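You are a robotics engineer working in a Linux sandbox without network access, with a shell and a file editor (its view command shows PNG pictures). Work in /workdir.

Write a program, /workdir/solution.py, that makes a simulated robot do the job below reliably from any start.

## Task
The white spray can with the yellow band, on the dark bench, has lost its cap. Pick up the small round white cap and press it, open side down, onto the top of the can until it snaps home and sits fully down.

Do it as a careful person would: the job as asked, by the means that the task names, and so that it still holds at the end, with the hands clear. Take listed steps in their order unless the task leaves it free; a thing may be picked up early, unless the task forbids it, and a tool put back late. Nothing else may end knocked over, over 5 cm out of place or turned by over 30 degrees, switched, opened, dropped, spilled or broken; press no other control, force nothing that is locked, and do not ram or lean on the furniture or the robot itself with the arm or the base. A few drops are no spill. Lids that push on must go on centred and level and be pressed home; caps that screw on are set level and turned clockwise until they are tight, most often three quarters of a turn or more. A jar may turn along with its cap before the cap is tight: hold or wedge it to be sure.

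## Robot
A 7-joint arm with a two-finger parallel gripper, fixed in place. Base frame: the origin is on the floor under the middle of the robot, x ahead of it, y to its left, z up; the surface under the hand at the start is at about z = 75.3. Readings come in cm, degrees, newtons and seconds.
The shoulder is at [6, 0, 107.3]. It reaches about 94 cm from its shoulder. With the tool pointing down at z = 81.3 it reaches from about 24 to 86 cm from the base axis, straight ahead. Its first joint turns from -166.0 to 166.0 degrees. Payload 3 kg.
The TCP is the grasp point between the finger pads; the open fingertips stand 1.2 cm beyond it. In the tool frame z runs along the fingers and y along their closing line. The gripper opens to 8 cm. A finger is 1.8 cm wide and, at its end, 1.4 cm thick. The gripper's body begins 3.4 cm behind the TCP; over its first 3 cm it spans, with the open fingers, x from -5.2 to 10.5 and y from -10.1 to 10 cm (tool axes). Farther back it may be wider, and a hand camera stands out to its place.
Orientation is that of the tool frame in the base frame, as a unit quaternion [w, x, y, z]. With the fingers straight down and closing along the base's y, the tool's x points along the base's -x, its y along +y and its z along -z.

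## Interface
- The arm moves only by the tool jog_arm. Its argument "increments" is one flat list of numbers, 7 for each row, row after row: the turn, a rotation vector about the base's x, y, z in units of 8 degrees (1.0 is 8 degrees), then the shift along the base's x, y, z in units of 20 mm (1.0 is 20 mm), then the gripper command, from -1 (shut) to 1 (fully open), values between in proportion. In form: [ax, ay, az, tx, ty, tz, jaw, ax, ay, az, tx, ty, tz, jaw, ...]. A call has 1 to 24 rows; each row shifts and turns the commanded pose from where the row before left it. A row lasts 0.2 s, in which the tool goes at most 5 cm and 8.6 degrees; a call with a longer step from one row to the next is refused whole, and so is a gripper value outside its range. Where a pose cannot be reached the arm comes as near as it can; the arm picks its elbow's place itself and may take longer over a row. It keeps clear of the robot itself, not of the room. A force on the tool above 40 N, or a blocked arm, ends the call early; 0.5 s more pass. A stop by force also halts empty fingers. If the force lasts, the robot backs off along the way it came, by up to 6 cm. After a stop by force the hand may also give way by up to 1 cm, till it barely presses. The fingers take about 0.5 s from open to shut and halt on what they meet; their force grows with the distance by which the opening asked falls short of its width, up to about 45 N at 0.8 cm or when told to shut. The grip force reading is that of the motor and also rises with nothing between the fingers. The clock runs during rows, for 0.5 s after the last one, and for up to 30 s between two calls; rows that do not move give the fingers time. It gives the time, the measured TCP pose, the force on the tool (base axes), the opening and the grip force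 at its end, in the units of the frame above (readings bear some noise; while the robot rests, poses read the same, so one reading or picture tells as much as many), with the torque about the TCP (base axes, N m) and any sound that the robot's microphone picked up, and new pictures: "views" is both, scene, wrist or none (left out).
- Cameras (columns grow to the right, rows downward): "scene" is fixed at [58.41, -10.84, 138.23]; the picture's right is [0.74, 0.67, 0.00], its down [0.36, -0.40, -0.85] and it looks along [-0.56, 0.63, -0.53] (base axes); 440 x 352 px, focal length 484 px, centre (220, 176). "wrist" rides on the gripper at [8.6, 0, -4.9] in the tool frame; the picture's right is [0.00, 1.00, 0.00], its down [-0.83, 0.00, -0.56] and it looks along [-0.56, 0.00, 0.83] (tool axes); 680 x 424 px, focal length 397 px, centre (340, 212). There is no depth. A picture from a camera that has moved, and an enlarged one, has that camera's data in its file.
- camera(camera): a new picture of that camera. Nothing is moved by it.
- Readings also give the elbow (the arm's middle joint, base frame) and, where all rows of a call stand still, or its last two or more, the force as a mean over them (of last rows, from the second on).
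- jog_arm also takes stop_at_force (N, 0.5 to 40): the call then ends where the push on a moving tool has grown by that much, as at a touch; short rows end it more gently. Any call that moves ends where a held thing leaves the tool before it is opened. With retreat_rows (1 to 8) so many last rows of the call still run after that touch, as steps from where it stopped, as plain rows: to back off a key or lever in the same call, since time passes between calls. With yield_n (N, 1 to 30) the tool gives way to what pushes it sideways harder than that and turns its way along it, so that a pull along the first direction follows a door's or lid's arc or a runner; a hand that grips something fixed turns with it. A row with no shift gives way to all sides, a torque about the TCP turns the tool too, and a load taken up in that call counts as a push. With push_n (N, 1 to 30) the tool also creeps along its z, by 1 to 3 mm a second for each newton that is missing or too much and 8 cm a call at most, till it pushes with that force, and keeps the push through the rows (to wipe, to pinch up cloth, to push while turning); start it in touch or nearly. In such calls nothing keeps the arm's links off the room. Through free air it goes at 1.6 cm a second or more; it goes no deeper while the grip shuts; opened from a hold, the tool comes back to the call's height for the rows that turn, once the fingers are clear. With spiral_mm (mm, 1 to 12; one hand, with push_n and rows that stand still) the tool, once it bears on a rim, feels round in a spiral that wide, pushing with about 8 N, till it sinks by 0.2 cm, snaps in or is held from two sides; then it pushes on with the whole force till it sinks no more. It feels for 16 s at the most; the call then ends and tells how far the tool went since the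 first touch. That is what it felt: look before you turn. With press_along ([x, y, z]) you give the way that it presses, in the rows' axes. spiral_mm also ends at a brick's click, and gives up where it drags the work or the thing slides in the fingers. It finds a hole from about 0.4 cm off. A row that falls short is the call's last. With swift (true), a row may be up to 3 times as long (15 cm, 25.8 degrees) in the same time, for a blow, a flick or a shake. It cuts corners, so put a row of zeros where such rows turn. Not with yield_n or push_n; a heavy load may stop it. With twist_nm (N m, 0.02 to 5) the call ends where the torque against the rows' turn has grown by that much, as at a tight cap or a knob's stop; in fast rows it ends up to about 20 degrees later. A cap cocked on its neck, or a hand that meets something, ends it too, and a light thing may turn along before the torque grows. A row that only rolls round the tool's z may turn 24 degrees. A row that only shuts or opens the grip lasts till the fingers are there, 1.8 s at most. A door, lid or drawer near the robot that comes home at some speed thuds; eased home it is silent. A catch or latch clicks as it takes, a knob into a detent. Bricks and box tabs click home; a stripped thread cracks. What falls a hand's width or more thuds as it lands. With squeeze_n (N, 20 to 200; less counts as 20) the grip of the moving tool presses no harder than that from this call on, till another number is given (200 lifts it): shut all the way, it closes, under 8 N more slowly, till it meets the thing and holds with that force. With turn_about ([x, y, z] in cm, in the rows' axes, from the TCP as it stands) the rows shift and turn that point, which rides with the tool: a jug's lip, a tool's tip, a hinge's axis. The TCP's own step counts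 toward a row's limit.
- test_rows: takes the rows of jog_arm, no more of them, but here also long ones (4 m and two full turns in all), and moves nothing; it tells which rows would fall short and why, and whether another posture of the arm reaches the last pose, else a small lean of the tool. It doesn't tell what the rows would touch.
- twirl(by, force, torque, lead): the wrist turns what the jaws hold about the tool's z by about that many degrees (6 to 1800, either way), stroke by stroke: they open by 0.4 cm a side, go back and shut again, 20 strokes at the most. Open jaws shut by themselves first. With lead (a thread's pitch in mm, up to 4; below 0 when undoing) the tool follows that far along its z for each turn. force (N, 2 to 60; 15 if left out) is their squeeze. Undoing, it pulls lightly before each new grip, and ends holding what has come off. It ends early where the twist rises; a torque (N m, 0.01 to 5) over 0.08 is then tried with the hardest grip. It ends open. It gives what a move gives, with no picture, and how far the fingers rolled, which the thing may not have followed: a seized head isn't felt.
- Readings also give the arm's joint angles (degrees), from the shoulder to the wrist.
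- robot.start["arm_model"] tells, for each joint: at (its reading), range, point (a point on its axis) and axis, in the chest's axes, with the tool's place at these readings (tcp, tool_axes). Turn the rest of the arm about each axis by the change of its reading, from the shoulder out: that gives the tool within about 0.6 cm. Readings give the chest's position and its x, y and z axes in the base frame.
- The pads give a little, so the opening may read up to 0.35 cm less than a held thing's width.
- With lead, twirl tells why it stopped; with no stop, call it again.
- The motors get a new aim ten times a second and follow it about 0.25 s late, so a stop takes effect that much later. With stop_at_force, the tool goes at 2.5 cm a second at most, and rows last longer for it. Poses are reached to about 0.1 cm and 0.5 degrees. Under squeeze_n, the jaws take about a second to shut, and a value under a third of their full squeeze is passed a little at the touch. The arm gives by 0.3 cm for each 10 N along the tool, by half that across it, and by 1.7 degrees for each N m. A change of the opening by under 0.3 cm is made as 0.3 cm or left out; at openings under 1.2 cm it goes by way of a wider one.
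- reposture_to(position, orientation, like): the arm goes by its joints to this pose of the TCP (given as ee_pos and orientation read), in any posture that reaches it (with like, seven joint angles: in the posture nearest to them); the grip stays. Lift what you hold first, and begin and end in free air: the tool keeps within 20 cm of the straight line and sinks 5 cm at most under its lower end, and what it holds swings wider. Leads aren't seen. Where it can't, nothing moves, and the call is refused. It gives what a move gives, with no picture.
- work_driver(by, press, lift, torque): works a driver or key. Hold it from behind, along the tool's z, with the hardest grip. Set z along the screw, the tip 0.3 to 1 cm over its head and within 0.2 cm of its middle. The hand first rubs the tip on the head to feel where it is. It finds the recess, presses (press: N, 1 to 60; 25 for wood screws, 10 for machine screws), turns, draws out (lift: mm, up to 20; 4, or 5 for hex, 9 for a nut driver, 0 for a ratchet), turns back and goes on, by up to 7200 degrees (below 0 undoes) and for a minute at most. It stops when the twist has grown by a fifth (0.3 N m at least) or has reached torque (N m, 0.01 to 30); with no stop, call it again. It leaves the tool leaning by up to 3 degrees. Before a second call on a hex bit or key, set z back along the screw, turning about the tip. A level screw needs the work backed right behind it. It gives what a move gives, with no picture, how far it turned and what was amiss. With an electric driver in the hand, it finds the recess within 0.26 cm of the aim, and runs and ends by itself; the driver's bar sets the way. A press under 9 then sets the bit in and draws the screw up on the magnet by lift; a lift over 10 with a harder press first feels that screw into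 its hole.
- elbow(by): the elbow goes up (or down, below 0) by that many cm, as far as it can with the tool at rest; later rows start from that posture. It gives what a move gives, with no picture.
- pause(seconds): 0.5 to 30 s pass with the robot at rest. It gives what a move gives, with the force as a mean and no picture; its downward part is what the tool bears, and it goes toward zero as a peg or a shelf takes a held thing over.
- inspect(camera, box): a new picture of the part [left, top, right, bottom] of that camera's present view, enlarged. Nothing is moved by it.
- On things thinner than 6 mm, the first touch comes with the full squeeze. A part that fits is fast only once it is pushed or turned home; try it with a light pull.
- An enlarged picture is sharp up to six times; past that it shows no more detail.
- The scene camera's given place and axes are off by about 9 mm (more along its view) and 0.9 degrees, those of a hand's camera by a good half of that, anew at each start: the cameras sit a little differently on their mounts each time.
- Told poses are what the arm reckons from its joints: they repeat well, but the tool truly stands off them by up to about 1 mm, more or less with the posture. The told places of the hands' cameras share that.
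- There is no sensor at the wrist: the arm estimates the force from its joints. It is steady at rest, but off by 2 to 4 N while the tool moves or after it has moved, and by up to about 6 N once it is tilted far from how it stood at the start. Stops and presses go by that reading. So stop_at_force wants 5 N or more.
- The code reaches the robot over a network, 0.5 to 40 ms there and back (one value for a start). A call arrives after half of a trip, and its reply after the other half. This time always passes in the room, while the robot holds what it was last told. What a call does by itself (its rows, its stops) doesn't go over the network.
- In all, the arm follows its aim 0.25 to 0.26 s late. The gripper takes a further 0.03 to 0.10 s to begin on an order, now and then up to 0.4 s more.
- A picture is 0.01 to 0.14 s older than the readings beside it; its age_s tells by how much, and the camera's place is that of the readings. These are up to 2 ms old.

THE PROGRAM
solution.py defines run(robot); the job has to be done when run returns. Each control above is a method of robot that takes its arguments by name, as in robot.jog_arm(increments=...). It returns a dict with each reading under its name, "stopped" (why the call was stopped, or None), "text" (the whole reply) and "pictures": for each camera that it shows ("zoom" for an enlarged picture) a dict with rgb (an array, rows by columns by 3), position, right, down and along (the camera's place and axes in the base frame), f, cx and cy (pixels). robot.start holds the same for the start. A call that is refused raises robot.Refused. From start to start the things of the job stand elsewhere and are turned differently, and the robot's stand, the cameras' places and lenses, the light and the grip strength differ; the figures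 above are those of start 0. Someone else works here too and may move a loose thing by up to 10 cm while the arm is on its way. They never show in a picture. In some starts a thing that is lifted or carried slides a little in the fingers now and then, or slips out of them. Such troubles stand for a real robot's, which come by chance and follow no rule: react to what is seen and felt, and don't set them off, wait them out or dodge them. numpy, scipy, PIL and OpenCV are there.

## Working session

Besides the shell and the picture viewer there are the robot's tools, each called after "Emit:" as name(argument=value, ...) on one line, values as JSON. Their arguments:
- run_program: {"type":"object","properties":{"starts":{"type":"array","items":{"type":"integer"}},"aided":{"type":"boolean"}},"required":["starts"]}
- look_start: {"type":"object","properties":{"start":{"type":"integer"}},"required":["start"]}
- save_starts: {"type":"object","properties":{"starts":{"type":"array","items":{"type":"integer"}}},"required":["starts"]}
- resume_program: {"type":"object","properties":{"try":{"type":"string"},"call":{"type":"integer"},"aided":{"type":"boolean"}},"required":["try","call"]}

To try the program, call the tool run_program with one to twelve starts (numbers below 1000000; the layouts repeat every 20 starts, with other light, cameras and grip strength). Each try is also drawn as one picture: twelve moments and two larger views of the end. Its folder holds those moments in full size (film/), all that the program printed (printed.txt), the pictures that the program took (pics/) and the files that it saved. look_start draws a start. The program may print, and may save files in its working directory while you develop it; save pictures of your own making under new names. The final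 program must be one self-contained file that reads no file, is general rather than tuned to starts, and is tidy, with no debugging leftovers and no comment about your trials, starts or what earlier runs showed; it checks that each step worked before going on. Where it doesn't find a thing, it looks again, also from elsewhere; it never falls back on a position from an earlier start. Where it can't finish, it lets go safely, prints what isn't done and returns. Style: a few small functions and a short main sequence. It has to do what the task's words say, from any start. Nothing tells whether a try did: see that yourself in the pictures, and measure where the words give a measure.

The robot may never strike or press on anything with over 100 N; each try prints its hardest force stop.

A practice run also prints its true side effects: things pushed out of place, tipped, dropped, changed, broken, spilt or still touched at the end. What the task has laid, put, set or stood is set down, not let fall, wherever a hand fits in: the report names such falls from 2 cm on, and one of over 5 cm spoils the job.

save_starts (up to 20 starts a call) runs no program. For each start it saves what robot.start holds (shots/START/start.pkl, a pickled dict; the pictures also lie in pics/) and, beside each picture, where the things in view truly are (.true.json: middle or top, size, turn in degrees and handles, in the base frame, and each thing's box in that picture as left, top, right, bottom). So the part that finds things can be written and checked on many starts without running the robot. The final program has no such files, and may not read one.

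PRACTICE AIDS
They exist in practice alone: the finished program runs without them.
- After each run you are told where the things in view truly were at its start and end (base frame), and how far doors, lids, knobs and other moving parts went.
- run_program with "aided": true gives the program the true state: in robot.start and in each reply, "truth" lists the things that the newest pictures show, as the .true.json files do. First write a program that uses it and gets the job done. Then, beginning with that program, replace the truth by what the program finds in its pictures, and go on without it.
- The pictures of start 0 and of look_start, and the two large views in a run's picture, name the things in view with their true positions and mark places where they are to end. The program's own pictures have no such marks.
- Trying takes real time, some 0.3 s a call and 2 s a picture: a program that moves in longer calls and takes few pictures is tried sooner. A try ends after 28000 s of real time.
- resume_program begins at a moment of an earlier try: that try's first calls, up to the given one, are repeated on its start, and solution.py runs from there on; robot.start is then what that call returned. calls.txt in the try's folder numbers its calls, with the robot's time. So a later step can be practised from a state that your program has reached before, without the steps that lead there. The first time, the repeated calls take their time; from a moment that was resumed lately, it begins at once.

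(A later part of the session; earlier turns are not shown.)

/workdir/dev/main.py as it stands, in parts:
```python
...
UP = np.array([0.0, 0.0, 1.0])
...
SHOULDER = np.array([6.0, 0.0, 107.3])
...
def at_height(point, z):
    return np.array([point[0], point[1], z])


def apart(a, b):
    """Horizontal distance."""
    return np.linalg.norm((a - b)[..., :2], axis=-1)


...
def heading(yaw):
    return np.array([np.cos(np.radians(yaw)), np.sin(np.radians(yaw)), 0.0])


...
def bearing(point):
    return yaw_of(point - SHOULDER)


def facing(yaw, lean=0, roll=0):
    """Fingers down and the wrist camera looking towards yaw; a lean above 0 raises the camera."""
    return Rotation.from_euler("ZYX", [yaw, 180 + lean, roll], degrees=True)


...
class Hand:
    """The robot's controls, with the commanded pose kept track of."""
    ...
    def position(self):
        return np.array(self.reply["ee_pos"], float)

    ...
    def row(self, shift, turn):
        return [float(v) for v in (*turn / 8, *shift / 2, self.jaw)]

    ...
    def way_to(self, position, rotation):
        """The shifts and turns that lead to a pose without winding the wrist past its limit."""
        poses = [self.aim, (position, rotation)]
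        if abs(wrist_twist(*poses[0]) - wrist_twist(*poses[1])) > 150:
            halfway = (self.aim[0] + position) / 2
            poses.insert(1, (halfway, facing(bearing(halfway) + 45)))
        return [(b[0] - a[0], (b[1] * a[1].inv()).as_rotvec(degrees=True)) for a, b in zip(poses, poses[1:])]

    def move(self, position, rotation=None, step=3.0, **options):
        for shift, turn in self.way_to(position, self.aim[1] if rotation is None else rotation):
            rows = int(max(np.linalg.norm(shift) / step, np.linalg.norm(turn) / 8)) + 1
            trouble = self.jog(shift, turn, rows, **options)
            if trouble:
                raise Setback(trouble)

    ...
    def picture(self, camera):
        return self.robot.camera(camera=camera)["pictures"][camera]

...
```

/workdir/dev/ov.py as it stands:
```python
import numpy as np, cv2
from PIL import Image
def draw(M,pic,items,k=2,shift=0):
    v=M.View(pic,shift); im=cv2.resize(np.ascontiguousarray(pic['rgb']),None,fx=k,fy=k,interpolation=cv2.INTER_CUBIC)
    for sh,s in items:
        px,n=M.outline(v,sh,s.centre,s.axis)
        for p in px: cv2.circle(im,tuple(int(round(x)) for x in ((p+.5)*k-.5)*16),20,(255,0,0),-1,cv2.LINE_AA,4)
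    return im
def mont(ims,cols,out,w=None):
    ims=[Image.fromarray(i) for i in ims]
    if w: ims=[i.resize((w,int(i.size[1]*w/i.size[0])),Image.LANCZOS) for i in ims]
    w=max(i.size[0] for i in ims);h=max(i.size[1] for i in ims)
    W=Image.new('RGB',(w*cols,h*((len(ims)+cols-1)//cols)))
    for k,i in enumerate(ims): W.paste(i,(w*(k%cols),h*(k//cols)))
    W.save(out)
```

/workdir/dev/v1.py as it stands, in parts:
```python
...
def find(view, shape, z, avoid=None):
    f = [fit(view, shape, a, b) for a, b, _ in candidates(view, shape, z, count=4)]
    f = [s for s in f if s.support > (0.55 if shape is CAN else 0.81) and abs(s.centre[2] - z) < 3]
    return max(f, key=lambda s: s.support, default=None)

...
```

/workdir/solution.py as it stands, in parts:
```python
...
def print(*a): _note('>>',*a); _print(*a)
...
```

View /workdir/pics/a.png

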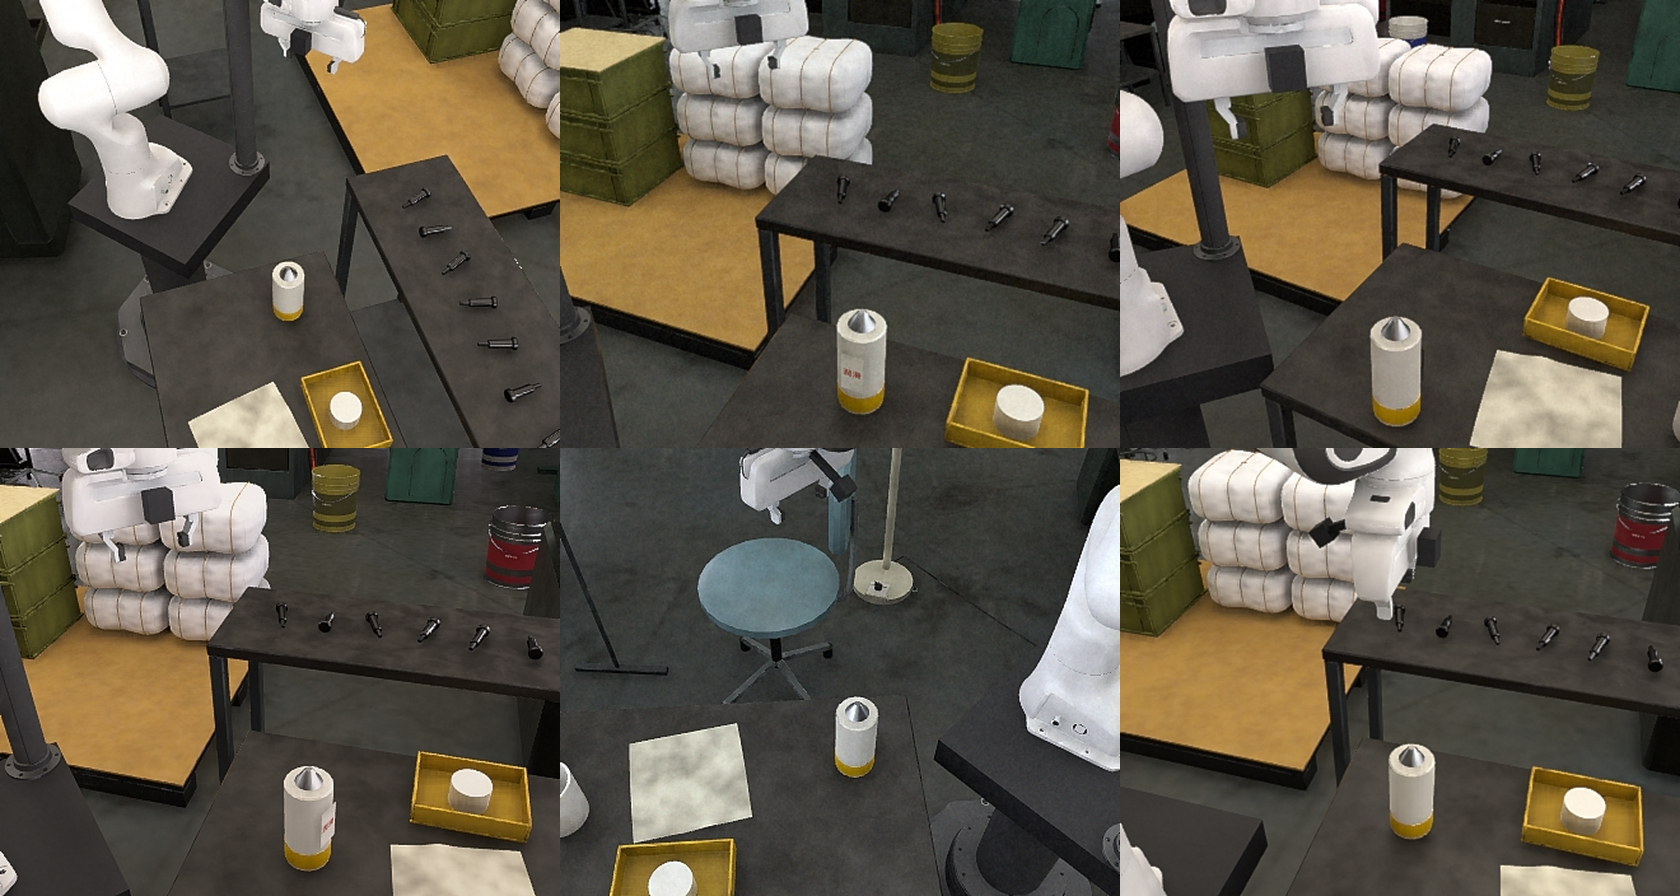

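```bash
cd /workdir && cat dev/main.py > solution.py && cat >> solution.py <<'EOF'

def run(robot):
    hand = Hand(robot)
    def test(way):
        inc=[v for s,t in way for v in hand.row(np.array(s,float),np.array(t,float))]
        print(way, robot.test_rows(increments=inc)['text'][:300])
    p=hand.position
    d=np.array([14.3,47,100.8])-p
    test([((d[0],d[1],0),(0,0,80)),((0,0,d[2]),(0,0,0))])
    test([((d[0],d[1],0),(0,0,0)),((0,0,d[2]),(0,0,80))])
    test([(d,(0,0,80))])
    R=facing(80)
    try:
        r=robot.reposture_to(position=[14.3,47,100.8],orientation=[float(x) for x in np.roll(R.as_quat(),1)],like=[80,0,0,125,0,55,0])
        print(r['text'])
    except robot.Refused as e: print('refused',e)
EOF
```

```text
(no output)
```

Emit:
run_program(starts=[29], aided=true)

```text
start 29: the program ran to its end; ended at 0 s after 4 calls; force stops 0; side effects: none; picture: runs/009_start29/film.png
truly, at the start (base frame, cm): spray can middle [14.3, 46.8, 81.7], turned -80.0 degrees; piercing punch middle [-16.7, 60.3, 85.9], turned 42.0 degrees; piercing punch middle [-11.3, 67.2, 85.9], turned -156.0 degrees
truly, at the end (base frame, cm): spray can middle [14.3, 46.8, 81.7], turned -80.0 degrees; piercing punch middle [-16.7, 60.3, 85.9], turned 42.0 degrees; piercing punch middle [-11.3, 67.2, 85.9], turned -156.0 degrees
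[((np.float64(29.75), np.float64(12.759999999999998), 0), (0, 0, 80)), ((0, 0, np.float64(-12.75)), (0, 0, 0))] would fall short: row 1, 2 (row 1: the arm would meet the robot's body; short by 22.7 cm and 56.0 degrees; another posture of the arm reaches the last pose)
[((np.float64(29.75), np.float64(12.759999999999998), 0), (0, 0, 0)), ((0, 0, np.float64(-12.75)), (0, 0, 80))] would fall short: row 1, 2 (row 1: the arm would meet the robot's body; short by 23.1 cm and 0.0 degrees; another posture of the arm reaches the last pose)
[(array([ 29.75,  12.76, -12.75]), (0, 0, 80))] would fall short: row 1 (row 1: the arm would meet the robot's body; short by 24.4 cm and 56.0 degrees; another posture of the arm reaches the last pose)
refused it found no way there; nothing moved
```

Emit:
resume_program(try="008_start29", call=2, aided=true)

```text
start 29: the program ran to its end; ended at 3 s after 4 calls; force stops 0; side effects: none; picture: runs/010_start29/film.png
truly, at the start (base frame, cm): spray can middle [14.3, 46.8, 81.7], turned -80.0 degrees; piercing punch middle [-16.7, 60.3, 85.9], turned 42.0 degrees; piercing punch middle [-11.3, 67.2, 85.9], turned -156.0 degrees
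truly, at the end (base frame, cm): spray can middle [14.3, 46.8, 81.7], turned -80.0 degrees; piercing punch middle [-16.7, 60.3, 85.9], turned 42.0 degrees; piercing punch middle [-11.3, 67.2, 85.9], turned -156.0 degrees; piercing punch middle [-5.2, 73.6, 85.9], turned 47.0 degrees
[((np.float64(20.68), np.float64(8.850000000000001), 0), (0, 0, 80)), ((0, 0, np.float64(-8.88000000000001)), (0, 0, 0))] would fall short: row 1, 2 (row 1: the arm would meet the robot's body; short by 22.5 cm and 80.0 degrees; another posture of the arm reaches the last pose)
[((np.float64(20.68), np.float64(8.850000000000001), 0), (0, 0, 0)), ((0, 0, np.float64(-8.88000000000001)), (0, 0, 80))] would fall short: row 1, 2 (row 1: the arm would meet the robot's body; short by 22.5 cm and 0.0 degrees; another posture of the arm reaches the last pose)
[(array([20.68,  8.85, -8.88]), (0, 0, 80))] would fall short: row 1 (row 1: the arm would meet the robot's body; short by 24.2 cm and 80.0 degrees; another posture of the arm reaches the last pose)
refused it found no way there; nothing moved
```

```bash
cd /workdir && python3 -c "
import pickle,numpy as np,sys
sys.path.insert(0,'dev')
for s,(u,v) in {29:(193.3,127.3),34:(76.2,194),24:(25.1,247.5),23:(7.9,255),20:(442,309.6)}.items():
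  d0=pickle.load(open(f'runs/008_start{s}/log.pkl','rb'))[0][2]; p=d0['pictures']['scene']
  d=np.array(p['right'])*(u-p['cx'])+np.array(p['down'])*(v-p['cy'])+np.array(p['along'])*p['f']
  e=np.array(p['position']); print(s,e+d*(75-e[2])/d[2])
  if s==29: print(d0['arm_model']['point'])
"; ls runs/008_start29/film; python3 - <<'EOF'
import sys; sys.path.insert(0,'/workdir/dev')
from ov import *
import glob
f=sorted(glob.glob('/workdir/runs/008_start29/film/*'))
mont([np.array(Image.open(x).convert('RGB')) for x in (f[0],f[3])],2,'/workdir/pics/a.png',800)
EOF
```

```text
29 [-15.58664217  17.84472403  75.        ]
[[6.0, 0.0, 0.0], [6.0, 0.0, 0.0], [-6.22, -19.79, 21.39], [-9.64, -13.41, 25.34], [-15.24, 25.44, 26.95], [-15.24, 25.44, 26.95], [-15.45, 34.23, 16.24]]
34 [-11.95833252  17.54807849  75.        ]
24 [-12.04599557  17.67645941  75.        ]
23 [-16.30348074  19.65519521  75.        ]
20 [-14.65722831  20.2319714   75.        ]
00_0s.png
01_0s.png
02_4s.png
03_5s.png
04_6s.png
05_7s.png
06_8s.png
07_10s.png
08_11s.png
09_12s.png
10_14s.png
11_16s.png
```

View /workdir/pics/a.png

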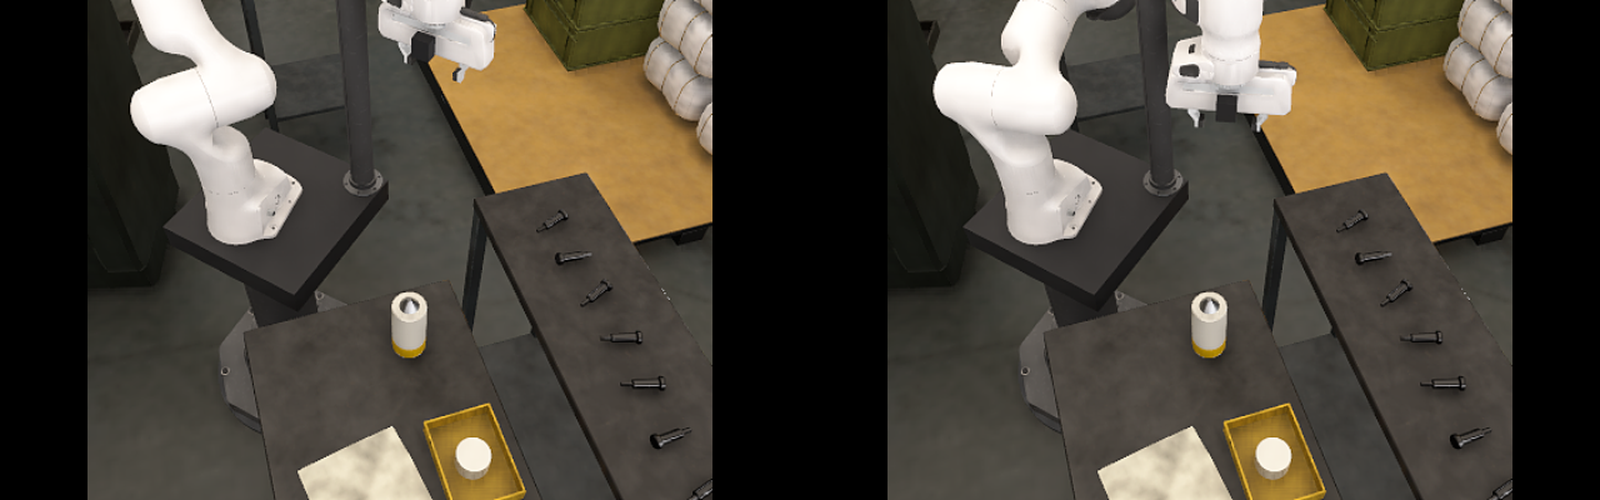

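```bash
cd /workdir && cat dev/main.py > solution.py && cat >> solution.py <<'EOF'

def run(robot):
    hand = Hand(robot)
    def test(way):
        inc=[v for s,t in way for v in hand.row(np.array(s,float),np.array(t,float))]
        return robot.test_rows(increments=inc)['text'][:110]
    p=hand.position
    for via in [(0,0,0.1),(0,0,5),(0,0,10),(0,0,20),(0,0,30),(0,0,40),(0,10,0),(0,20,0),(0,30,0),(5,20,10),(10,0,0),(10,-10,0),(20,-10,10),(0,-10,20),(3,0,0),(0,0,-5),(-10,0,0)]:
        d=np.array([14.3,47,100.8])-p-via
        print(via,test([(via,(0,0,0)),((d[0],d[1],0),(0,0,80)),((0,0,d[2]),(0,0,0))]))
    for pos,yaw in (([14.3,47,100.8],80),([14.3,47,125],80),([14.3,47,125],0),([40,25,120],0),([0,40,115],0)):
      try:
        r=robot.reposture_to(position=pos,orientation=[float(x) for x in np.roll(facing(yaw).as_quat(),1)])
        print(r['text']); break
      except robot.Refused as e: print('refused',e)
EOF
```

```text
(no output)
```

Emit:
run_program(starts=[29], aided=true)

```text
start 29: the program ran to its end; ended at 0 s after 22 calls; force stops 0; side effects: none; picture: runs/011_start29/film.png
truly, at the start (base frame, cm): spray can middle [14.3, 46.8, 81.7], turned -80.0 degrees; piercing punch middle [-16.7, 60.3, 85.9], turned 42.0 degrees; piercing punch middle [-11.3, 67.2, 85.9], turned -156.0 degrees
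truly, at the end (base frame, cm): spray can middle [14.3, 46.8, 81.7], turned -80.0 degrees; piercing punch middle [-16.7, 60.3, 85.9], turned 42.0 degrees; piercing punch middle [-11.3, 67.2, 85.9], turned -156.0 degrees
(0, 0, 0.1) would fall short: row 2, 3 (row 2: the arm would meet the robot's body; short by 23.7 cm and 59.0 degrees; ano
(0, 0, 5) would fall short: row 2, 3 (row 2: the arm would meet the robot's body; short by 23.7 cm and 59.0 degrees; ano
(0, 0, 10) would fall short: row 1, 2, 3 (row 1: the arm would meet the robot's body; short by 1.6 cm and 0.0 degrees; an
(0, 0, 20) would fall short: row 1, 2, 3 (row 1: the arm would meet the robot's body; short by 11.6 cm and 0.0 degrees; a
(0, 0, 30) would fall short: row 1, 2, 3 (row 1: the arm would meet the robot's body; short by 21.6 cm and 0.0 degrees; a
(0, 0, 40) would fall short: row 1, 2, 3 (row 1: the arm would meet the robot's body; short by 31.6 cm and 0.0 degrees; a
(0, 10, 0) would fall short: row 2, 3 (row 2: the arm would meet the robot's body; short by 20.8 cm and 56.0 degrees; ano
(0, 20, 0) would fall short: row 2, 3 (row 2: the arm would meet the robot's body; short by 19.6 cm and 51.0 degrees; ano
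(0, 30, 0) would fall short: row 1, 2, 3 (row 1: the arm would meet the robot's body; short by 9.6 cm and 0.0 degrees; an
(5, 20, 10) would fall short: row 1, 2, 3 (row 1: the arm would meet the robot's body; short by 4.9 cm and 0.0 degrees; an
(10, 0, 0) would fall short: row 2, 3 (row 2: the arm would meet the robot's body; short by 23.4 cm and 79.0 degrees; ano
(10, -10, 0) would fall short: row 1, 2, 3 (row 1: the arm would meet the robot's body; short by 13.3 cm and 0.0 degrees; a
(20, -10, 10) would fall short: row 1, 2, 3 (row 1: the arm would meet the robot's body; short by 23.1 cm and 0.0 degrees; a
(0, -10, 20) would fall short: row 1, 2, 3 (row 1: the arm would meet the robot's body; short by 19.0 cm and 0.0 degrees; a
(3, 0, 0) would fall short: row 2, 3 (row 2: the arm would meet the robot's body; short by 22.7 cm and 61.0 degrees; ano
(0, 0, -5) would fall short: row 2, 3 (row 2: the arm would meet the robot's body; short by 22.7 cm and 56.0 degrees; ano
(-10, 0, 0) would fall short: row 2, 3 (row 2: the arm would meet the robot's body; short by 24.0 cm and 46.0 degrees; ano
refused it found no way there; nothing moved
refused it found no way there; nothing moved
refused it found no way there; nothing moved
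refused it found no way there; nothing moved
refused it found no way there; nothing moved
```

```bash
cd /workdir && cat dev/main.py > solution.py && cat >> solution.py <<'EOF'

def run(robot):
    hand = Hand(robot)
    def test(pts):
        inc=[];p=hand.position;y=0
        for b,r,z,yaw in pts:
            q=at_height(SHOULDER+r*heading(b),z); inc+=hand.row(q-p,(yaw-y)*UP); p=q;y=yaw
        return robot.test_rows(increments=inc)['text'][:100].replace('would fall short: ','').replace("the arm would meet the robot's",'')
    b0=bearing(hand.position); z0=hand.position[2]
    for sw in (25,45):
      for r in (0,8,16):
        for z in (128,138,150):
          for y in (0,90):
            print(sw,r,z,y,test([(b0+sw,42,z0,y),(b0+sw,28,z,y),(b0+sw,r,z,y),(b0-20,r,z,y),(60,r,z,y),(60,28,z,y),(60,45,110,60)]))
EOF
```

```text
(no output)
```

Emit:
run_program(starts=[29], aided=true)

```text
start 29: the program ran to its end; ended at 0 s after 36 calls; force stops 0; side effects: none; picture: runs/012_start29/film.png
truly, at the start (base frame, cm): spray can middle [14.3, 46.8, 81.7], turned -80.0 degrees; piercing punch middle [-16.7, 60.3, 85.9], turned 42.0 degrees; piercing punch middle [-11.3, 67.2, 85.9], turned -156.0 degrees
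truly, at the end (base frame, cm): spray can middle [14.3, 46.8, 81.7], turned -80.0 degrees; piercing punch middle [-16.7, 60.3, 85.9], turned 42.0 degrees; piercing punch middle [-11.3, 67.2, 85.9], turned -156.0 degrees
25 0 128 0 row 1, 2, 3, 4, 5, 6, 7 (row 1:  body; short by 14.5
25 0 128 90 row 1, 2, 3, 4, 5, 6, 7 (row 1:  body; short by 14.4
25 0 138 0 row 1, 2, 3, 4, 5, 6, 7 (row 1:  body; short by 14.5
25 0 138 90 row 1, 2, 3, 4, 5, 6, 7 (row 1:  body; short by 14.4
25 0 150 0 row 1, 2, 3, 4, 5, 6, 7 (row 1:  body; short by 14.5
25 0 150 90 row 1, 2, 3, 4, 5, 6, 7 (row 1:  body; short by 14.4
25 8 128 0 row 1, 2, 3, 4, 5, 6, 7 (row 1:  body; short by 14.5
25 8 128 90 row 1, 2, 3, 4, 5, 6, 7 (row 1:  body; short by 14.4
25 8 138 0 row 1, 2, 3, 4, 5, 6, 7 (row 1:  body; short by 14.5
25 8 138 90 row 1, 2, 3, 4, 5, 6, 7 (row 1:  body; short by 14.4
25 8 150 0 row 1, 2, 3, 4, 5, 6, 7 (row 1:  body; short by 14.5
25 8 150 90 row 1, 2, 3, 4, 5, 6, 7 (row 1:  body; short by 14.4
25 16 128 0 row 1, 2, 3, 4, 5, 6, 7 (row 1:  body; short by 14.5
25 16 128 90 row 1, 2, 3, 4, 5, 6, 7 (row 1:  body; short by 14.4
25 16 138 0 row 1, 2, 3, 4, 5, 6, 7 (row 1:  body; short by 14.5
25 16 138 90 row 1, 2, 3, 4, 5, 6, 7 (row 1:  body; short by 14.4
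25 16 150 0 row 1, 2, 3, 4, 5, 6, 7 (row 1:  body; short by 14.5
25 16 150 90 row 1, 2, 3, 4, 5, 6, 7 (row 1:  body; short by 14.4
45 0 128 0 row 1, 2, 3, 4, 5, 6, 7 (row 1:  body; short by 29.3
45 0 128 90 row 1, 2, 3, 4, 5, 6, 7 (row 1:  body; short by 29.7
45 0 138 0 row 1, 2, 3, 4, 5, 6, 7 (row 1:  body; short by 29.3
45 0 138 90 row 1, 2, 3, 4, 5, 6, 7 (row 1:  body; short by 29.7
45 0 150 0 row 1, 2, 3, 4, 5, 6, 7 (row 1:  body; short by 29.3
45 0 150 90 row 1, 2, 3, 4, 5, 6, 7 (row 1:  body; short by 29.7
45 8 128 0 row 1, 2, 3, 4, 5, 6, 7 (row 1:  body; short by 29.3
45 8 128 90 row 1, 2, 3, 4, 5, 6, 7 (row 1:  body; short by 29.7
45 8 138 0 row 1, 2, 3, 4, 5, 6, 7 (row 1:  body; short by 29.3
45 8 138 90 row 1, 2, 3, 4, 5, 6, 7 (row 1:  body; short by 29.7
45 8 150 0 row 1, 2, 3, 4, 5, 6, 7 (row 1:  body; short by 29.3
45 8 150 90 row 1, 2, 3, 4, 5, 6, 7 (row 1:  body; short by 29.7
45 16 128 0 row 1, 2, 3, 4, 5, 6, 7 (row 1:  body; short by 29.3
45 16 128 90 row 1, 2, 3, 4, 5, 6, 7 (row 1:  body; short by 29.7
45 16 138 0 row 1, 2, 3, 4, 5, 6, 7 (row 1:  body; short by 29.3
45 16 138 90 row 1, 2, 3, 4, 5, 6, 7 (row 1:  body; short by 29.7
45 16 150 0 row 1, 2, 3, 4, 5, 6, 7 (row 1:  body; short by 29.3
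45 16 150 90 row 1, 2, 3, 4, 5, 6, 7 (row 1:  body; short by 29.7
```

```bash
cd /workdir && head -18 runs/012_start29/printed.txt
```

```text
25 0 128 0 row 1, 2, 3, 4, 5, 6, 7 (row 1:  body; short by 14.5
25 0 128 90 row 1, 2, 3, 4, 5, 6, 7 (row 1:  body; short by 14.4
25 0 138 0 row 1, 2, 3, 4, 5, 6, 7 (row 1:  body; short by 14.5
25 0 138 90 row 1, 2, 3, 4, 5, 6, 7 (row 1:  body; short by 14.4
25 0 150 0 row 1, 2, 3, 4, 5, 6, 7 (row 1:  body; short by 14.5
25 0 150 90 row 1, 2, 3, 4, 5, 6, 7 (row 1:  body; short by 14.4
25 8 128 0 row 1, 2, 3, 4, 5, 6, 7 (row 1:  body; short by 14.5
25 8 128 90 row 1, 2, 3, 4, 5, 6, 7 (row 1:  body; short by 14.4
25 8 138 0 row 1, 2, 3, 4, 5, 6, 7 (row 1:  body; short by 14.5
25 8 138 90 row 1, 2, 3, 4, 5, 6, 7 (row 1:  body; short by 14.4
25 8 150 0 row 1, 2, 3, 4, 5, 6, 7 (row 1:  body; short by 14.5
25 8 150 90 row 1, 2, 3, 4, 5, 6, 7 (row 1:  body; short by 14.4
25 16 128 0 row 1, 2, 3, 4, 5, 6, 7 (row 1:  body; short by 14.5
25 16 128 90 row 1, 2, 3, 4, 5, 6, 7 (row 1:  body; short by 14.4
25 16 138 0 row 1, 2, 3, 4, 5, 6, 7 (row 1:  body; short by 14.5
25 16 138 90 row 1, 2, 3, 4, 5, 6, 7 (row 1:  body; short by 14.4
25 16 150 0 row 1, 2, 3, 4, 5, 6, 7 (row 1:  body; short by 14.5
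25 16 150 90 row 1, 2, 3, 4, 5, 6, 7 (row 1:  body; short by 14.4
```

```bash
cd /workdir && cat dev/main.py > solution.py && cat >> solution.py <<'EOF'

def run(robot):
    hand = Hand(robot)
    def test(pts):
        inc=[];p=hand.position;y=0
        for b,r,z,yaw in pts:
            q=at_height(SHOULDER+r*heading(b),z); inc+=hand.row(q-p,(yaw-y)*UP); p=q;y=yaw
        t=robot.test_rows(increments=inc)['text']
        return t[t.find('(')+1:][:60].replace("the arm would meet the robot's",'')
    b0=bearing(hand.position); z0=hand.position[2]
    for sw in (45,70):
      for r in (0,12):
        for z in (128,145):
          for y in (0,90):
            print(sw,r,z,y,test([(b0+10,52,z0,0),(b0+sw,52,z0,y),(b0+sw,28,z,y),(b0+sw,r,z,y),(b0-20,r,z,y),(60,r,z,y),(60,28,z,y),(60,45,110,60)]))
EOF
```

```text
(no output)
```

Emit:
run_program(starts=[29], aided=true)

```text
start 29: the program ran to its end; ended at 0 s after 16 calls; force stops 0; side effects: none; picture: runs/013_start29/film.png
truly, at the start (base frame, cm): spray can middle [14.3, 46.8, 81.7], turned -80.0 degrees; piercing punch middle [-16.7, 60.3, 85.9], turned 42.0 degrees; piercing punch middle [-11.3, 67.2, 85.9], turned -156.0 degrees
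truly, at the end (base frame, cm): spray can middle [14.3, 46.8, 81.7], turned -80.0 degrees; piercing punch middle [-16.7, 60.3, 85.9], turned 42.0 degrees; piercing punch middle [-11.3, 67.2, 85.9], turned -156.0 degrees
45 0 128 0 row 4:  body; short by 27.7 cm
45 0 128 90 every row is in reach
45 0 145 0 row 4:  body; short by 27.3 cm
45 0 145 90 every row is in reach
45 12 128 0 row 4:  body; short by 15.7 cm
45 12 128 90 every row is in reach
45 12 145 0 row 4:  body; short by 15.2 cm
45 12 145 90 every row is in reach
70 0 128 0 row 2: joint 2, 7 at its end (1 is at the shoulder); short b
70 0 128 90 every row is in reach
70 0 145 0 row 2: joint 2, 7 at its end (1 is at the shoulder); short b
70 0 145 90 every row is in reach
70 12 128 0 row 2: joint 2, 7 at its end (1 is at the shoulder); short b
70 12 128 90 every row is in reach
70 12 145 0 row 2: joint 2, 7 at its end (1 is at the shoulder); short b
70 12 145 90 every row is in reach
```

Emit:
save_starts(starts=[1001,1021,1041,1061,1007,1027,1047,1067,1087,1107,1009,1029,1049,1069,1012,1032,1052,1015,1035,1127])

```text
shots/1001: start.pkl, pics/000_scene.true.json, pics/000_wrist.true.json
shots/1021: start.pkl, pics/000_scene.true.json, pics/000_wrist.true.json
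shots/1041: start.pkl, pics/000_scene.true.json, pics/000_wrist.true.json
shots/1061: start.pkl, pics/000_scene.true.json, pics/000_wrist.true.json
shots/1007: start.pkl, pics/000_scene.true.json, pics/000_wrist.true.json
shots/1027: start.pkl, pics/000_scene.true.json, pics/000_wrist.true.json
shots/1047: start.pkl, pics/000_scene.true.json, pics/000_wrist.true.json
shots/1067: start.pkl, pics/000_scene.true.json, pics/000_wrist.true.json
shots/1087: start.pkl, pics/000_scene.true.json, pics/000_wrist.true.json
shots/1107: start.pkl, pics/000_scene.true.json, pics/000_wrist.true.json
shots/1009: start.pkl, pics/000_scene.true.json, pics/000_wrist.true.json
shots/1029: start.pkl, pics/000_scene.true.json, pics/000_wrist.true.json
shots/1049: start.pkl, pics/000_scene.true.json, pics/000_wrist.true.json
shots/1069: start.pkl, pics/000_scene.true.json, pics/000_wrist.true.json
shots/1012: start.pkl, pics/000_scene.true.json, pics/000_wrist.true.json
shots/1032: start.pkl, pics/000_scene.true.json, pics/000_wrist.true.json
shots/1052: start.pkl, pics/000_scene.true.json, pics/000_wrist.true.json
shots/1015: start.pkl, pics/000_scene.true.json, pics/000_wrist.true.json
shots/1035: start.pkl, pics/000_scene.true.json, pics/000_wrist.true.json
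shots/1127: start.pkl, pics/000_scene.true.json, pics/000_wrist.true.json
```

```bash
cd /workdir && cat > dev/starts.py <<'EOF'
import pickle,glob,json,sys,numpy as np
for f in sorted(glob.glob('/workdir/shots/*/start.pkl'),key=lambda f:int(f.split('/')[-2])):
    s=int(f.split('/')[-2])
    if s<int(sys.argv[1]): continue
    d=pickle.load(open(f,'rb')); p=d['ee_pos']
    b=np.degrees(np.arctan2(p[1],p[0]-6))
    T=json.load(open(glob.glob(f'/workdir/shots/{s}/pics/*scene*.true.json')[0]))
    T=T if isinstance(T,list) else T.get('things',T)
    can=[t['centre'] for t in T if t['name']=='spray can']
    if b>float(sys.argv[2]): print(s,p,round(b),round(np.hypot(p[0]-6,p[1])),d['joint angles'][:3],d['elbow'],can)
EOF
python3 dev/starts.py 1000 -100
```

```text
1001 [34.55, 34.09, 111.94] 50 44 [49.4, -19.8, 0.6] [4.0, -2.2, 139.79] [[6.2, 53.9, 81.8]]
1007 [-10.72, 47.31, 110.29] 109 50 [61.7, -13.2, 44.9] [0.21, 1.38, 139.39] [[3.0, 41.5, 82.5]]
1009 [0.38, 51.96, 109.78] 96 52 [22.0, -16.7, 69.1] [-2.68, 4.8, 138.39] [[14.3, 46.8, 81.7]]
1012 [-17.82, 45.14, 103.83] 118 51 [108.8, -4.3, 8.9] [2.89, 5.0, 139.39] [[13.3, 40.1, 82.2]]
1015 [17.29, 34.29, 107.53] 72 36 [70.8, -33.7, 0.8] [2.42, -10.1, 138.21] [[12.2, 54.5, 81.9]]
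1021 [-3.35, 38.78, 115.01] 104 40 [69.7, -33.2, 27.9] [-1.49, -9.21, 137.7] [[6.2, 53.9, 83.5]]
1027 [22.12, 46.76, 106.63] 71 49 [70.8, -8.7, 0.1] [7.08, 3.2, 139.81] [[3.1, 41.5, 82.8]]
1029 [36.89, 31.48, 107.41] 46 44 [43.7, -18.4, 1.7] [4.29, -1.3, 139.91] [[14.3, 46.8, 83.5]]
1032 [42.44, 26.55, 108.76] 36 45 [34.9, -17.4, 1.1] [4.59, -0.79, 139.9] [[13.3, 40.1, 82.9]]
1035 [11.05, 39.28, 109.91] 83 40 [76.6, -28.2, 5.4] [3.49, -7.32, 139.01] [[12.2, 54.5, 83.7]]
1041 [18.7, 32.94, 108.39] 69 35 [68.1, -35.8, 0.7] [1.51, -10.91, 137.8] [[6.2, 53.9, 83.1]]
1047 [37.06, 41.97, 105.92] 53 52 [53.0, -3.6, 0.5] [9.68, 4.99, 139.39] [[3.1, 41.5, 81.7]]
1049 [-14.27, 46.95, 105.91] 113 51 [68.4, -7.5, 43.8] [1.3, 3.71, 139.41] [[14.3, 46.8, 81.8]]
1052 [3.82, 51.77, 104.31] 92 52 [75.0, -3.4, 17.2] [5.19, 6.4, 139.3] [[13.3, 40.1, 82.1]]
1061 [23.67, 49.8, 108.35] 70 53 [69.3, -3.7, 1.1] [7.98, 5.8, 139.4] [[6.1, 53.9, 81.8]]
1067 [-21.26, 35.08, 110.19] 128 44 [55.9, -43.8, 59.5] [-10.5, -11.6, 132.98] [[3.1, 41.5, 83.0]]
1069 [10.15, 51.72, 105.26] 85 52 [77.5, -3.7, 7.7] [6.21, 6.2, 139.4] [[14.3, 46.8, 82.4]]
1087 [38.96, 31.03, 105.37] 43 45 [43.1, -15.1, 0.1] [5.8, -0.22, 140.0] [[3.0, 41.5, 83.7]]
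1107 [-16.73, 47.17, 111.67] 116 52 [81.3, -7.1, 33.1] [2.0, 3.61, 139.5] [[3.0, 41.5, 81.8]]
1127 [-8.18, 46.55, 110.58] 107 49 [56.5, -17.8, 46.4] [-1.3, -0.2, 139.08] [[3.1, 41.5, 83.7]]
```

Emit:
save_starts(starts=[1147,1167,1187,1207,1227,1247,1267,1287,1307,1327,1347,1367,1081,1101,1121,1141,1161,1181,1201,1221])

```text
shots/1147: start.pkl, pics/000_scene.true.json, pics/000_wrist.true.json
shots/1167: start.pkl, pics/000_scene.true.json, pics/000_wrist.true.json
shots/1187: start.pkl, pics/000_scene.true.json, pics/000_wrist.true.json
shots/1207: start.pkl, pics/000_scene.true.json, pics/000_wrist.true.json
shots/1227: start.pkl, pics/000_scene.true.json, pics/000_wrist.true.json
shots/1247: start.pkl, pics/000_scene.true.json, pics/000_wrist.true.json
shots/1267: start.pkl, pics/000_scene.true.json, pics/000_wrist.true.json
shots/1287: start.pkl, pics/000_scene.true.json, pics/000_wrist.true.json
shots/1307: start.pkl, pics/000_scene.true.json, pics/000_wrist.true.json
shots/1327: start.pkl, pics/000_scene.true.json, pics/000_wrist.true.json
shots/1347: start.pkl, pics/000_scene.true.json, pics/000_wrist.true.json
shots/1367: start.pkl, pics/000_scene.true.json, pics/000_wrist.true.json
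shots/1081: start.pkl, pics/000_scene.true.json, pics/000_wrist.true.json
shots/1101: start.pkl, pics/000_scene.true.json, pics/000_wrist.true.json
shots/1121: start.pkl, pics/000_scene.true.json, pics/000_wrist.true.json
shots/1141: start.pkl, pics/000_scene.true.json, pics/000_wrist.true.json
shots/1161: start.pkl, pics/000_scene.true.json, pics/000_wrist.true.json
shots/1181: start.pkl, pics/000_scene.true.json, pics/000_wrist.true.json
shots/1201: start.pkl, pics/000_scene.true.json, pics/000_wrist.true.json
shots/1221: start.pkl, pics/000_scene.true.json, pics/000_wrist.true.json
```

```bash
cd /workdir && python3 dev/starts.py 1000 108
```

```text
1007 [-10.72, 47.31, 110.29] 109 50 [61.7, -13.2, 44.9] [0.21, 1.38, 139.39] [[3.0, 41.5, 82.5]]
1012 [-17.82, 45.14, 103.83] 118 51 [108.8, -4.3, 8.9] [2.89, 5.0, 139.39] [[13.3, 40.1, 82.2]]
1049 [-14.27, 46.95, 105.91] 113 51 [68.4, -7.5, 43.8] [1.3, 3.71, 139.41] [[14.3, 46.8, 81.8]]
1067 [-21.26, 35.08, 110.19] 128 44 [55.9, -43.8, 59.5] [-10.5, -11.6, 132.98] [[3.1, 41.5, 83.0]]
1081 [-21.29, 35.11, 113.37] 128 44 [57.0, -42.9, 56.4] [-9.71, -11.48, 133.6] [[6.2, 53.9, 83.1]]
1107 [-16.73, 47.17, 111.67] 116 52 [81.3, -7.1, 33.1] [2.0, 3.61, 139.5] [[3.0, 41.5, 81.8]]
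1121 [-12.43, 35.33, 106.11] 118 40 [55.7, -45.8, 54.6] [-10.49, -12.2, 132.81] [[6.1, 53.9, 81.7]]
1141 [-16.38, 34.37, 109.01] 123 41 [62.0, -43.1, 52.0] [-8.11, -12.7, 133.79] [[6.1, 53.9, 81.8]]
1167 [-19.19, 36.28, 106.93] 125 44 [54.7, -41.3, 61.3] [-10.3, -10.39, 133.6] [[3.1, 41.5, 82.5]]
1247 [-20.87, 35.33, 109.57] 127 44 [55.4, -43.7, 60.0] [-10.59, -11.4, 132.99] [[3.1, 41.5, 82.1]]
1347 [-14.93, 36.91, 104.25] 120 42 [52.2, -42.2, 61.2] [-10.92, -10.0, 133.38] [[3.0, 41.5, 82.7]]
```

```bash
cd /workdir && cat dev/main.py > solution.py && cat >> solution.py <<'EOF'

def run(robot):
    import re
    hand = Hand(robot)
    def test(pts):
        inc=[];p=hand.position;y=0
        for b,r,z,yaw in pts:
            q=at_height(SHOULDER+r*heading(b),z); inc+=hand.row(q-p,(yaw-y)*UP); p=q;y=yaw
        t=robot.test_rows(increments=inc)['text']
        m=re.search(r'\(row (\d+): (.)',t)
        return m[1]+m[2] if m else 'OK'
    b0=bearing(hand.position); z0=hand.position[2]; r0=apart(hand.position,SHOULDER)
    print('direct',test([(88,47,100.8,88)]))
    for bs,rs in ((150,48),(160,46),(170,44)):
        o=[]
        for y in (60,90,130):
          for z,ri in ((128,0),(128,12),(140,0)):
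            o.append(test([(b0+8,r0+8,z0,0),(bs,rs,112,y),(bs+15,28,z-5,y),(bs,ri,z,y),(60,30,z-5,88),(88,47,100.8,88)]))
        print(bs,rs,*o)
EOF
```

```text
(no output)
```

Emit:
run_program(starts=[29,1067,1121,1347,1012], aided=true)

```text
start 29: the program ran to its end; ended at 0 s after 28 calls; force stops 0; side effects: none; picture: runs/016_start29/film.png
truly, at the start (base frame, cm): spray can middle [14.3, 46.8, 81.7], turned -80.0 degrees; piercing punch middle [-16.7, 60.3, 85.9], turned 42.0 degrees; piercing punch middle [-11.3, 67.2, 85.9], turned -156.0 degrees
truly, at the end (base frame, cm): spray can middle [14.3, 46.8, 81.7], turned -80.0 degrees; piercing punch middle [-16.7, 60.3, 85.9], turned 42.0 degrees; piercing punch middle [-11.3, 67.2, 85.9], turned -156.0 degrees
direct 1t
150 48 OK OK OK 3t 3t 3t 3t 3t 3t
160 46 OK OK OK OK OK OK OK OK OK
170 44 OK OK OK OK OK OK OK OK OK

start 1067: the program ran to its end; ended at 0 s after 28 calls; force stops 0; side effects: none; picture: runs/016_start1067/film.png
truly, at the start (base frame, cm): spray can middle [3.1, 41.5, 83.0], turned 43.0 degrees
truly, at the end (base frame, cm): spray can middle [3.1, 41.5, 83.0], turned 43.0 degrees
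direct 1t
150 48 OK OK OK 3t 3t 3t 3t 3t 3t
160 46 OK OK OK OK OK OK OK OK OK
170 44 OK OK OK OK OK OK OK OK OK

start 1121: the program ran to its end; ended at 0 s after 28 calls; force stops 0; side effects: none; picture: runs/016_start1121/film.png
truly, at the start (base frame, cm): spray can middle [6.1, 53.9, 81.7], turned -105.0 degrees; piercing punch middle [-25.6, 61.4, 85.9], turned 44.0 degrees; piercing punch middle [-20.4, 68.4, 85.9], turned -154.0 degrees; piercing punch middle [-14.6, 75.0, 85.9], turned 49.0 degrees
truly, at the end (base frame, cm): spray can middle [6.1, 53.9, 81.7], turned -105.0 degrees; piercing punch middle [-25.6, 61.4, 85.9], turned 44.0 degrees; piercing punch middle [-20.4, 68.4, 85.9], turned -154.0 degrees; piercing punch middle [-14.6, 75.0, 85.9], turned 49.0 degrees
direct 1t
150 48 OK OK OK 3t 3t 3t 3t 3t 3t
160 46 OK OK OK OK OK OK OK OK OK
170 44 OK OK OK OK OK OK OK OK OK

start 1347: the program ran to its end; ended at 1 s after 28 calls; force stops 0; side effects: none; picture: runs/016_start1347/film.png
truly, at the start (base frame, cm): spray can middle [3.0, 41.5, 82.7], turned 44.0 degrees; piercing punch middle [-21.2, 63.6, 86.9], turned 40.0 degrees; piercing punch middle [-15.5, 70.2, 86.9], turned -159.0 degrees; piercing punch middle [-9.1, 76.3, 86.9], turned 45.0 degrees
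truly, at the end (base frame, cm): spray can middle [3.0, 41.5, 82.7], turned 44.0 degrees; piercing punch middle [-21.2, 63.6, 86.9], turned 40.0 degrees; piercing punch middle [-15.5, 70.2, 86.9], turned -159.0 degrees; piercing punch middle [-9.1, 76.3, 86.9], turned 45.0 degrees
direct 1t
150 48 OK OK OK 3t 3t 3t 3t 3t 3t
160 46 OK OK OK OK OK OK OK OK OK
170 44 OK OK OK OK OK OK OK OK OK

start 1012: the program ran to its end; ended at 0 s after 28 calls; force stops 0; side effects: none; picture: runs/016_start1012/film.png
truly, at the start (base frame, cm): spray can middle [13.3, 40.1, 82.2], turned 111.0 degrees; piercing punch middle [-15.9, 62.5, 86.4], turned 42.0 degrees; piercing punch middle [-10.5, 69.3, 86.4], turned -157.0 degrees; piercing punch middle [-4.3, 75.6, 86.4], turned 46.0 degrees
truly, at the end (base frame, cm): spray can middle [13.3, 40.1, 82.2], turned 111.0 degrees; piercing punch middle [-15.9, 62.5, 86.4], turned 42.0 degrees; piercing punch middle [-10.5, 69.3, 86.4], turned -157.0 degrees; piercing punch middle [-4.3, 75.6, 86.4], turned 46.0 degrees
direct OK
150 48 1t 1t 1t 1t 1t 1t 1t 1t 1t
160 46 1t 1t 1t 1t 1t 1t 1t 1t 1t
170 44 1t 1t 1t 1t 1t 1t 1t 1t 1t
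```

```bash
cd /workdir && cat dev/main.py > solution.py && cat >> solution.py <<'EOF'

def run(robot):
    hand = Hand(robot)
    b0=bearing(hand.position); z0=hand.position[2]; r0=apart(hand.position,SHOULDER)
    for b,r,z,y in [(b0+8,r0+8,z0,0),(160,46,112,75),(175,28,123,75),(160,10,130,75),(60,30,123,75),(88,47,100.8,88)]:
        try: hand.move(at_height(SHOULDER+r*heading(b),z),facing(y))
        except Setback as e: print(e, hand.reply['text'])
        hand.picture('wrist')
        print(hand.reply['time'],hand.reply['ee_pos'],hand.reply['joint angles'],hand.reply['elbow'],hand.reply['contact_force'])
EOF
sed -i 's/if abs(wrist_twist(\*poses\[0\]) - wrist_twist(\*poses\[1\])) > 150:/if False:/' solution.py
```

```text
(no output)
```

Emit:
run_program(starts=[29,1067], aided=true)

```text
start 29: the program ran to its end; ended at 14 s after 12 calls; force stops 0; side effects: none; picture: runs/017_start29/film.png
truly, at the start (base frame, cm): spray can middle [14.3, 46.8, 81.7], turned -80.0 degrees; piercing punch middle [-16.7, 60.3, 85.9], turned 42.0 degrees; piercing punch middle [-11.3, 67.2, 85.9], turned -156.0 degrees
truly, at the end (base frame, cm): spray can middle [14.3, 46.8, 81.7], turned -80.0 degrees; piercing punch middle [-11.3, 67.2, 85.9], turned -156.0 degrees; piercing punch middle [-16.7, 60.3, 85.9], turned 42.0 degrees; piercing punch middle [-5.2, 73.6, 85.9], turned 47.0 degrees; spray can cap middle [28.7, 67.3, 76.3], turned 47.0 degrees; piercing punch middle [0.9, 80.4, 85.9], turned 7.0 degrees; counting tray middle [28.7, 67.3, 75.7], turned 47.0 degrees; piercing punch middle [7.3, 86.4, 85.9], turned 7.0 degrees; cotton rag middle [41.9, 55.1, 74.1], its own corners [[44.7, 42.8, 74.1], [54.2, 57.9, 74.1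], [39.1, 67.2, 74.1], [29.8, 52.5, 74.1]], 100% lying open
1.3 [-25.2, 37.01, 113.57] [50.8, -39.5, 64.1, 121.4, 35.3, 80.6, 101.9] [-10.71, -8.69, 133.99] [1.1, -1.0, 0.0]
3.8 [-37.24, 15.73, 112.0] [86.4, -40.9, 60.3, 127.4, 35.4, 78.4, 55.8] [-2.3, -17.1, 133.89] [-0.4, 1.2, 0.0]
6.0 [-21.83, 2.44, 123.05] [109.1, -68.1, 32.1, 134.6, 31.2, 107.2, 57.3] [10.6, -26.69, 125.59] [-1.2, 0.0, -0.6]
7.9 [-3.41, 3.41, 130.09] [114.9, -76.3, 8.1, 132.2, 9.6, 123.5, 47.0] [17.11, -26.59, 122.7] [-1.8, -0.3, -0.5]
10.8 [20.92, 25.97, 123.1] [121.4, -62.0, -32.8, 133.0, -29.3, 103.1, 22.2] [22.61, -18.69, 128.28] [-1.3, -1.3, 0.6]
13.7 [7.68, 46.98, 100.87] [143.3, -14.7, -54.3, 137.9, -15.5, 52.0, 11.7] [12.69, 3.39, 139.11] [-1.5, -1.4, -0.1]

start 1067: the program ran to its end; ended at 14 s after 12 calls; force stops 0; side effects: none; picture: runs/017_start1067/film.png
truly, at the start (base frame, cm): spray can middle [3.1, 41.5, 83.0], turned 43.0 degrees
truly, at the end (base frame, cm): spray can middle [3.1, 41.5, 83.0], turned 43.0 degrees; piercing punch middle [-15.5, 70.2, 87.2], turned -159.0 degrees; spray can cap middle [24.5, 68.7, 77.6], turned 45.0 degrees; counting tray middle [24.5, 68.7, 77.0], turned 45.0 degrees; cotton rag middle [37.2, 56.0, 75.4], its own corners [[39.5, 43.6, 75.4], [49.7, 58.2, 75.4], [35.0, 68.2, 75.4], [25.0, 53.8, 75.4]], 100% lying open
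1.3 [-31.62, 36.56, 110.2] [45.6, -38.2, 75.9, 117.4, 37.9, 76.9, 108.0] [-12.29, -7.19, 133.4] [-0.3, -0.8, -0.9]
3.8 [-37.2, 15.81, 111.95] [87.5, -40.0, 59.7, 127.8, 34.4, 77.5, 56.7] [-1.9, -16.8, 134.19] [-0.7, 1.3, -0.9]
6.0 [-21.84, 2.43, 122.98] [110.1, -67.9, 31.9, 134.9, 30.8, 106.6, 58.1] [11.0, -26.5, 125.69] [-0.5, -0.7, 0.0]
7.9 [-3.33, 3.38, 130.01] [115.7, -76.5, 7.9, 132.4, 9.4, 123.4, 47.7] [17.5, -26.49, 122.59] [-1.0, -1.1, 0.3]
11.0 [21.03, 26.05, 123.02] [122.1, -62.7, -33.2, 133.1, -29.9, 103.2, 22.9] [23.1, -18.7, 127.9] [1.6, 0.3, -1.0]
13.9 [7.73, 46.96, 100.84] [143.0, -14.7, -54.1, 138.0, -15.0, 51.8, 11.5] [12.69, 3.31, 139.09] [0.1, -0.6, -1.0]
```

```bash
cd /workdir && python3 - <<'EOF'
import sys; sys.path.insert(0,'/workdir/dev')
from ov import *
import glob
f=sorted(glob.glob('/workdir/runs/017_start29/pics/*wrist*.png'))[-6:-3]+sorted(glob.glob('/workdir/runs/017_start29/film/*'))[3:12:2][:5]
mont([np.array(Image.open(x).convert('RGB')) for x in f],4,'/workdir/pics/a.png',420)
EOF
```

```text
(no output)
```

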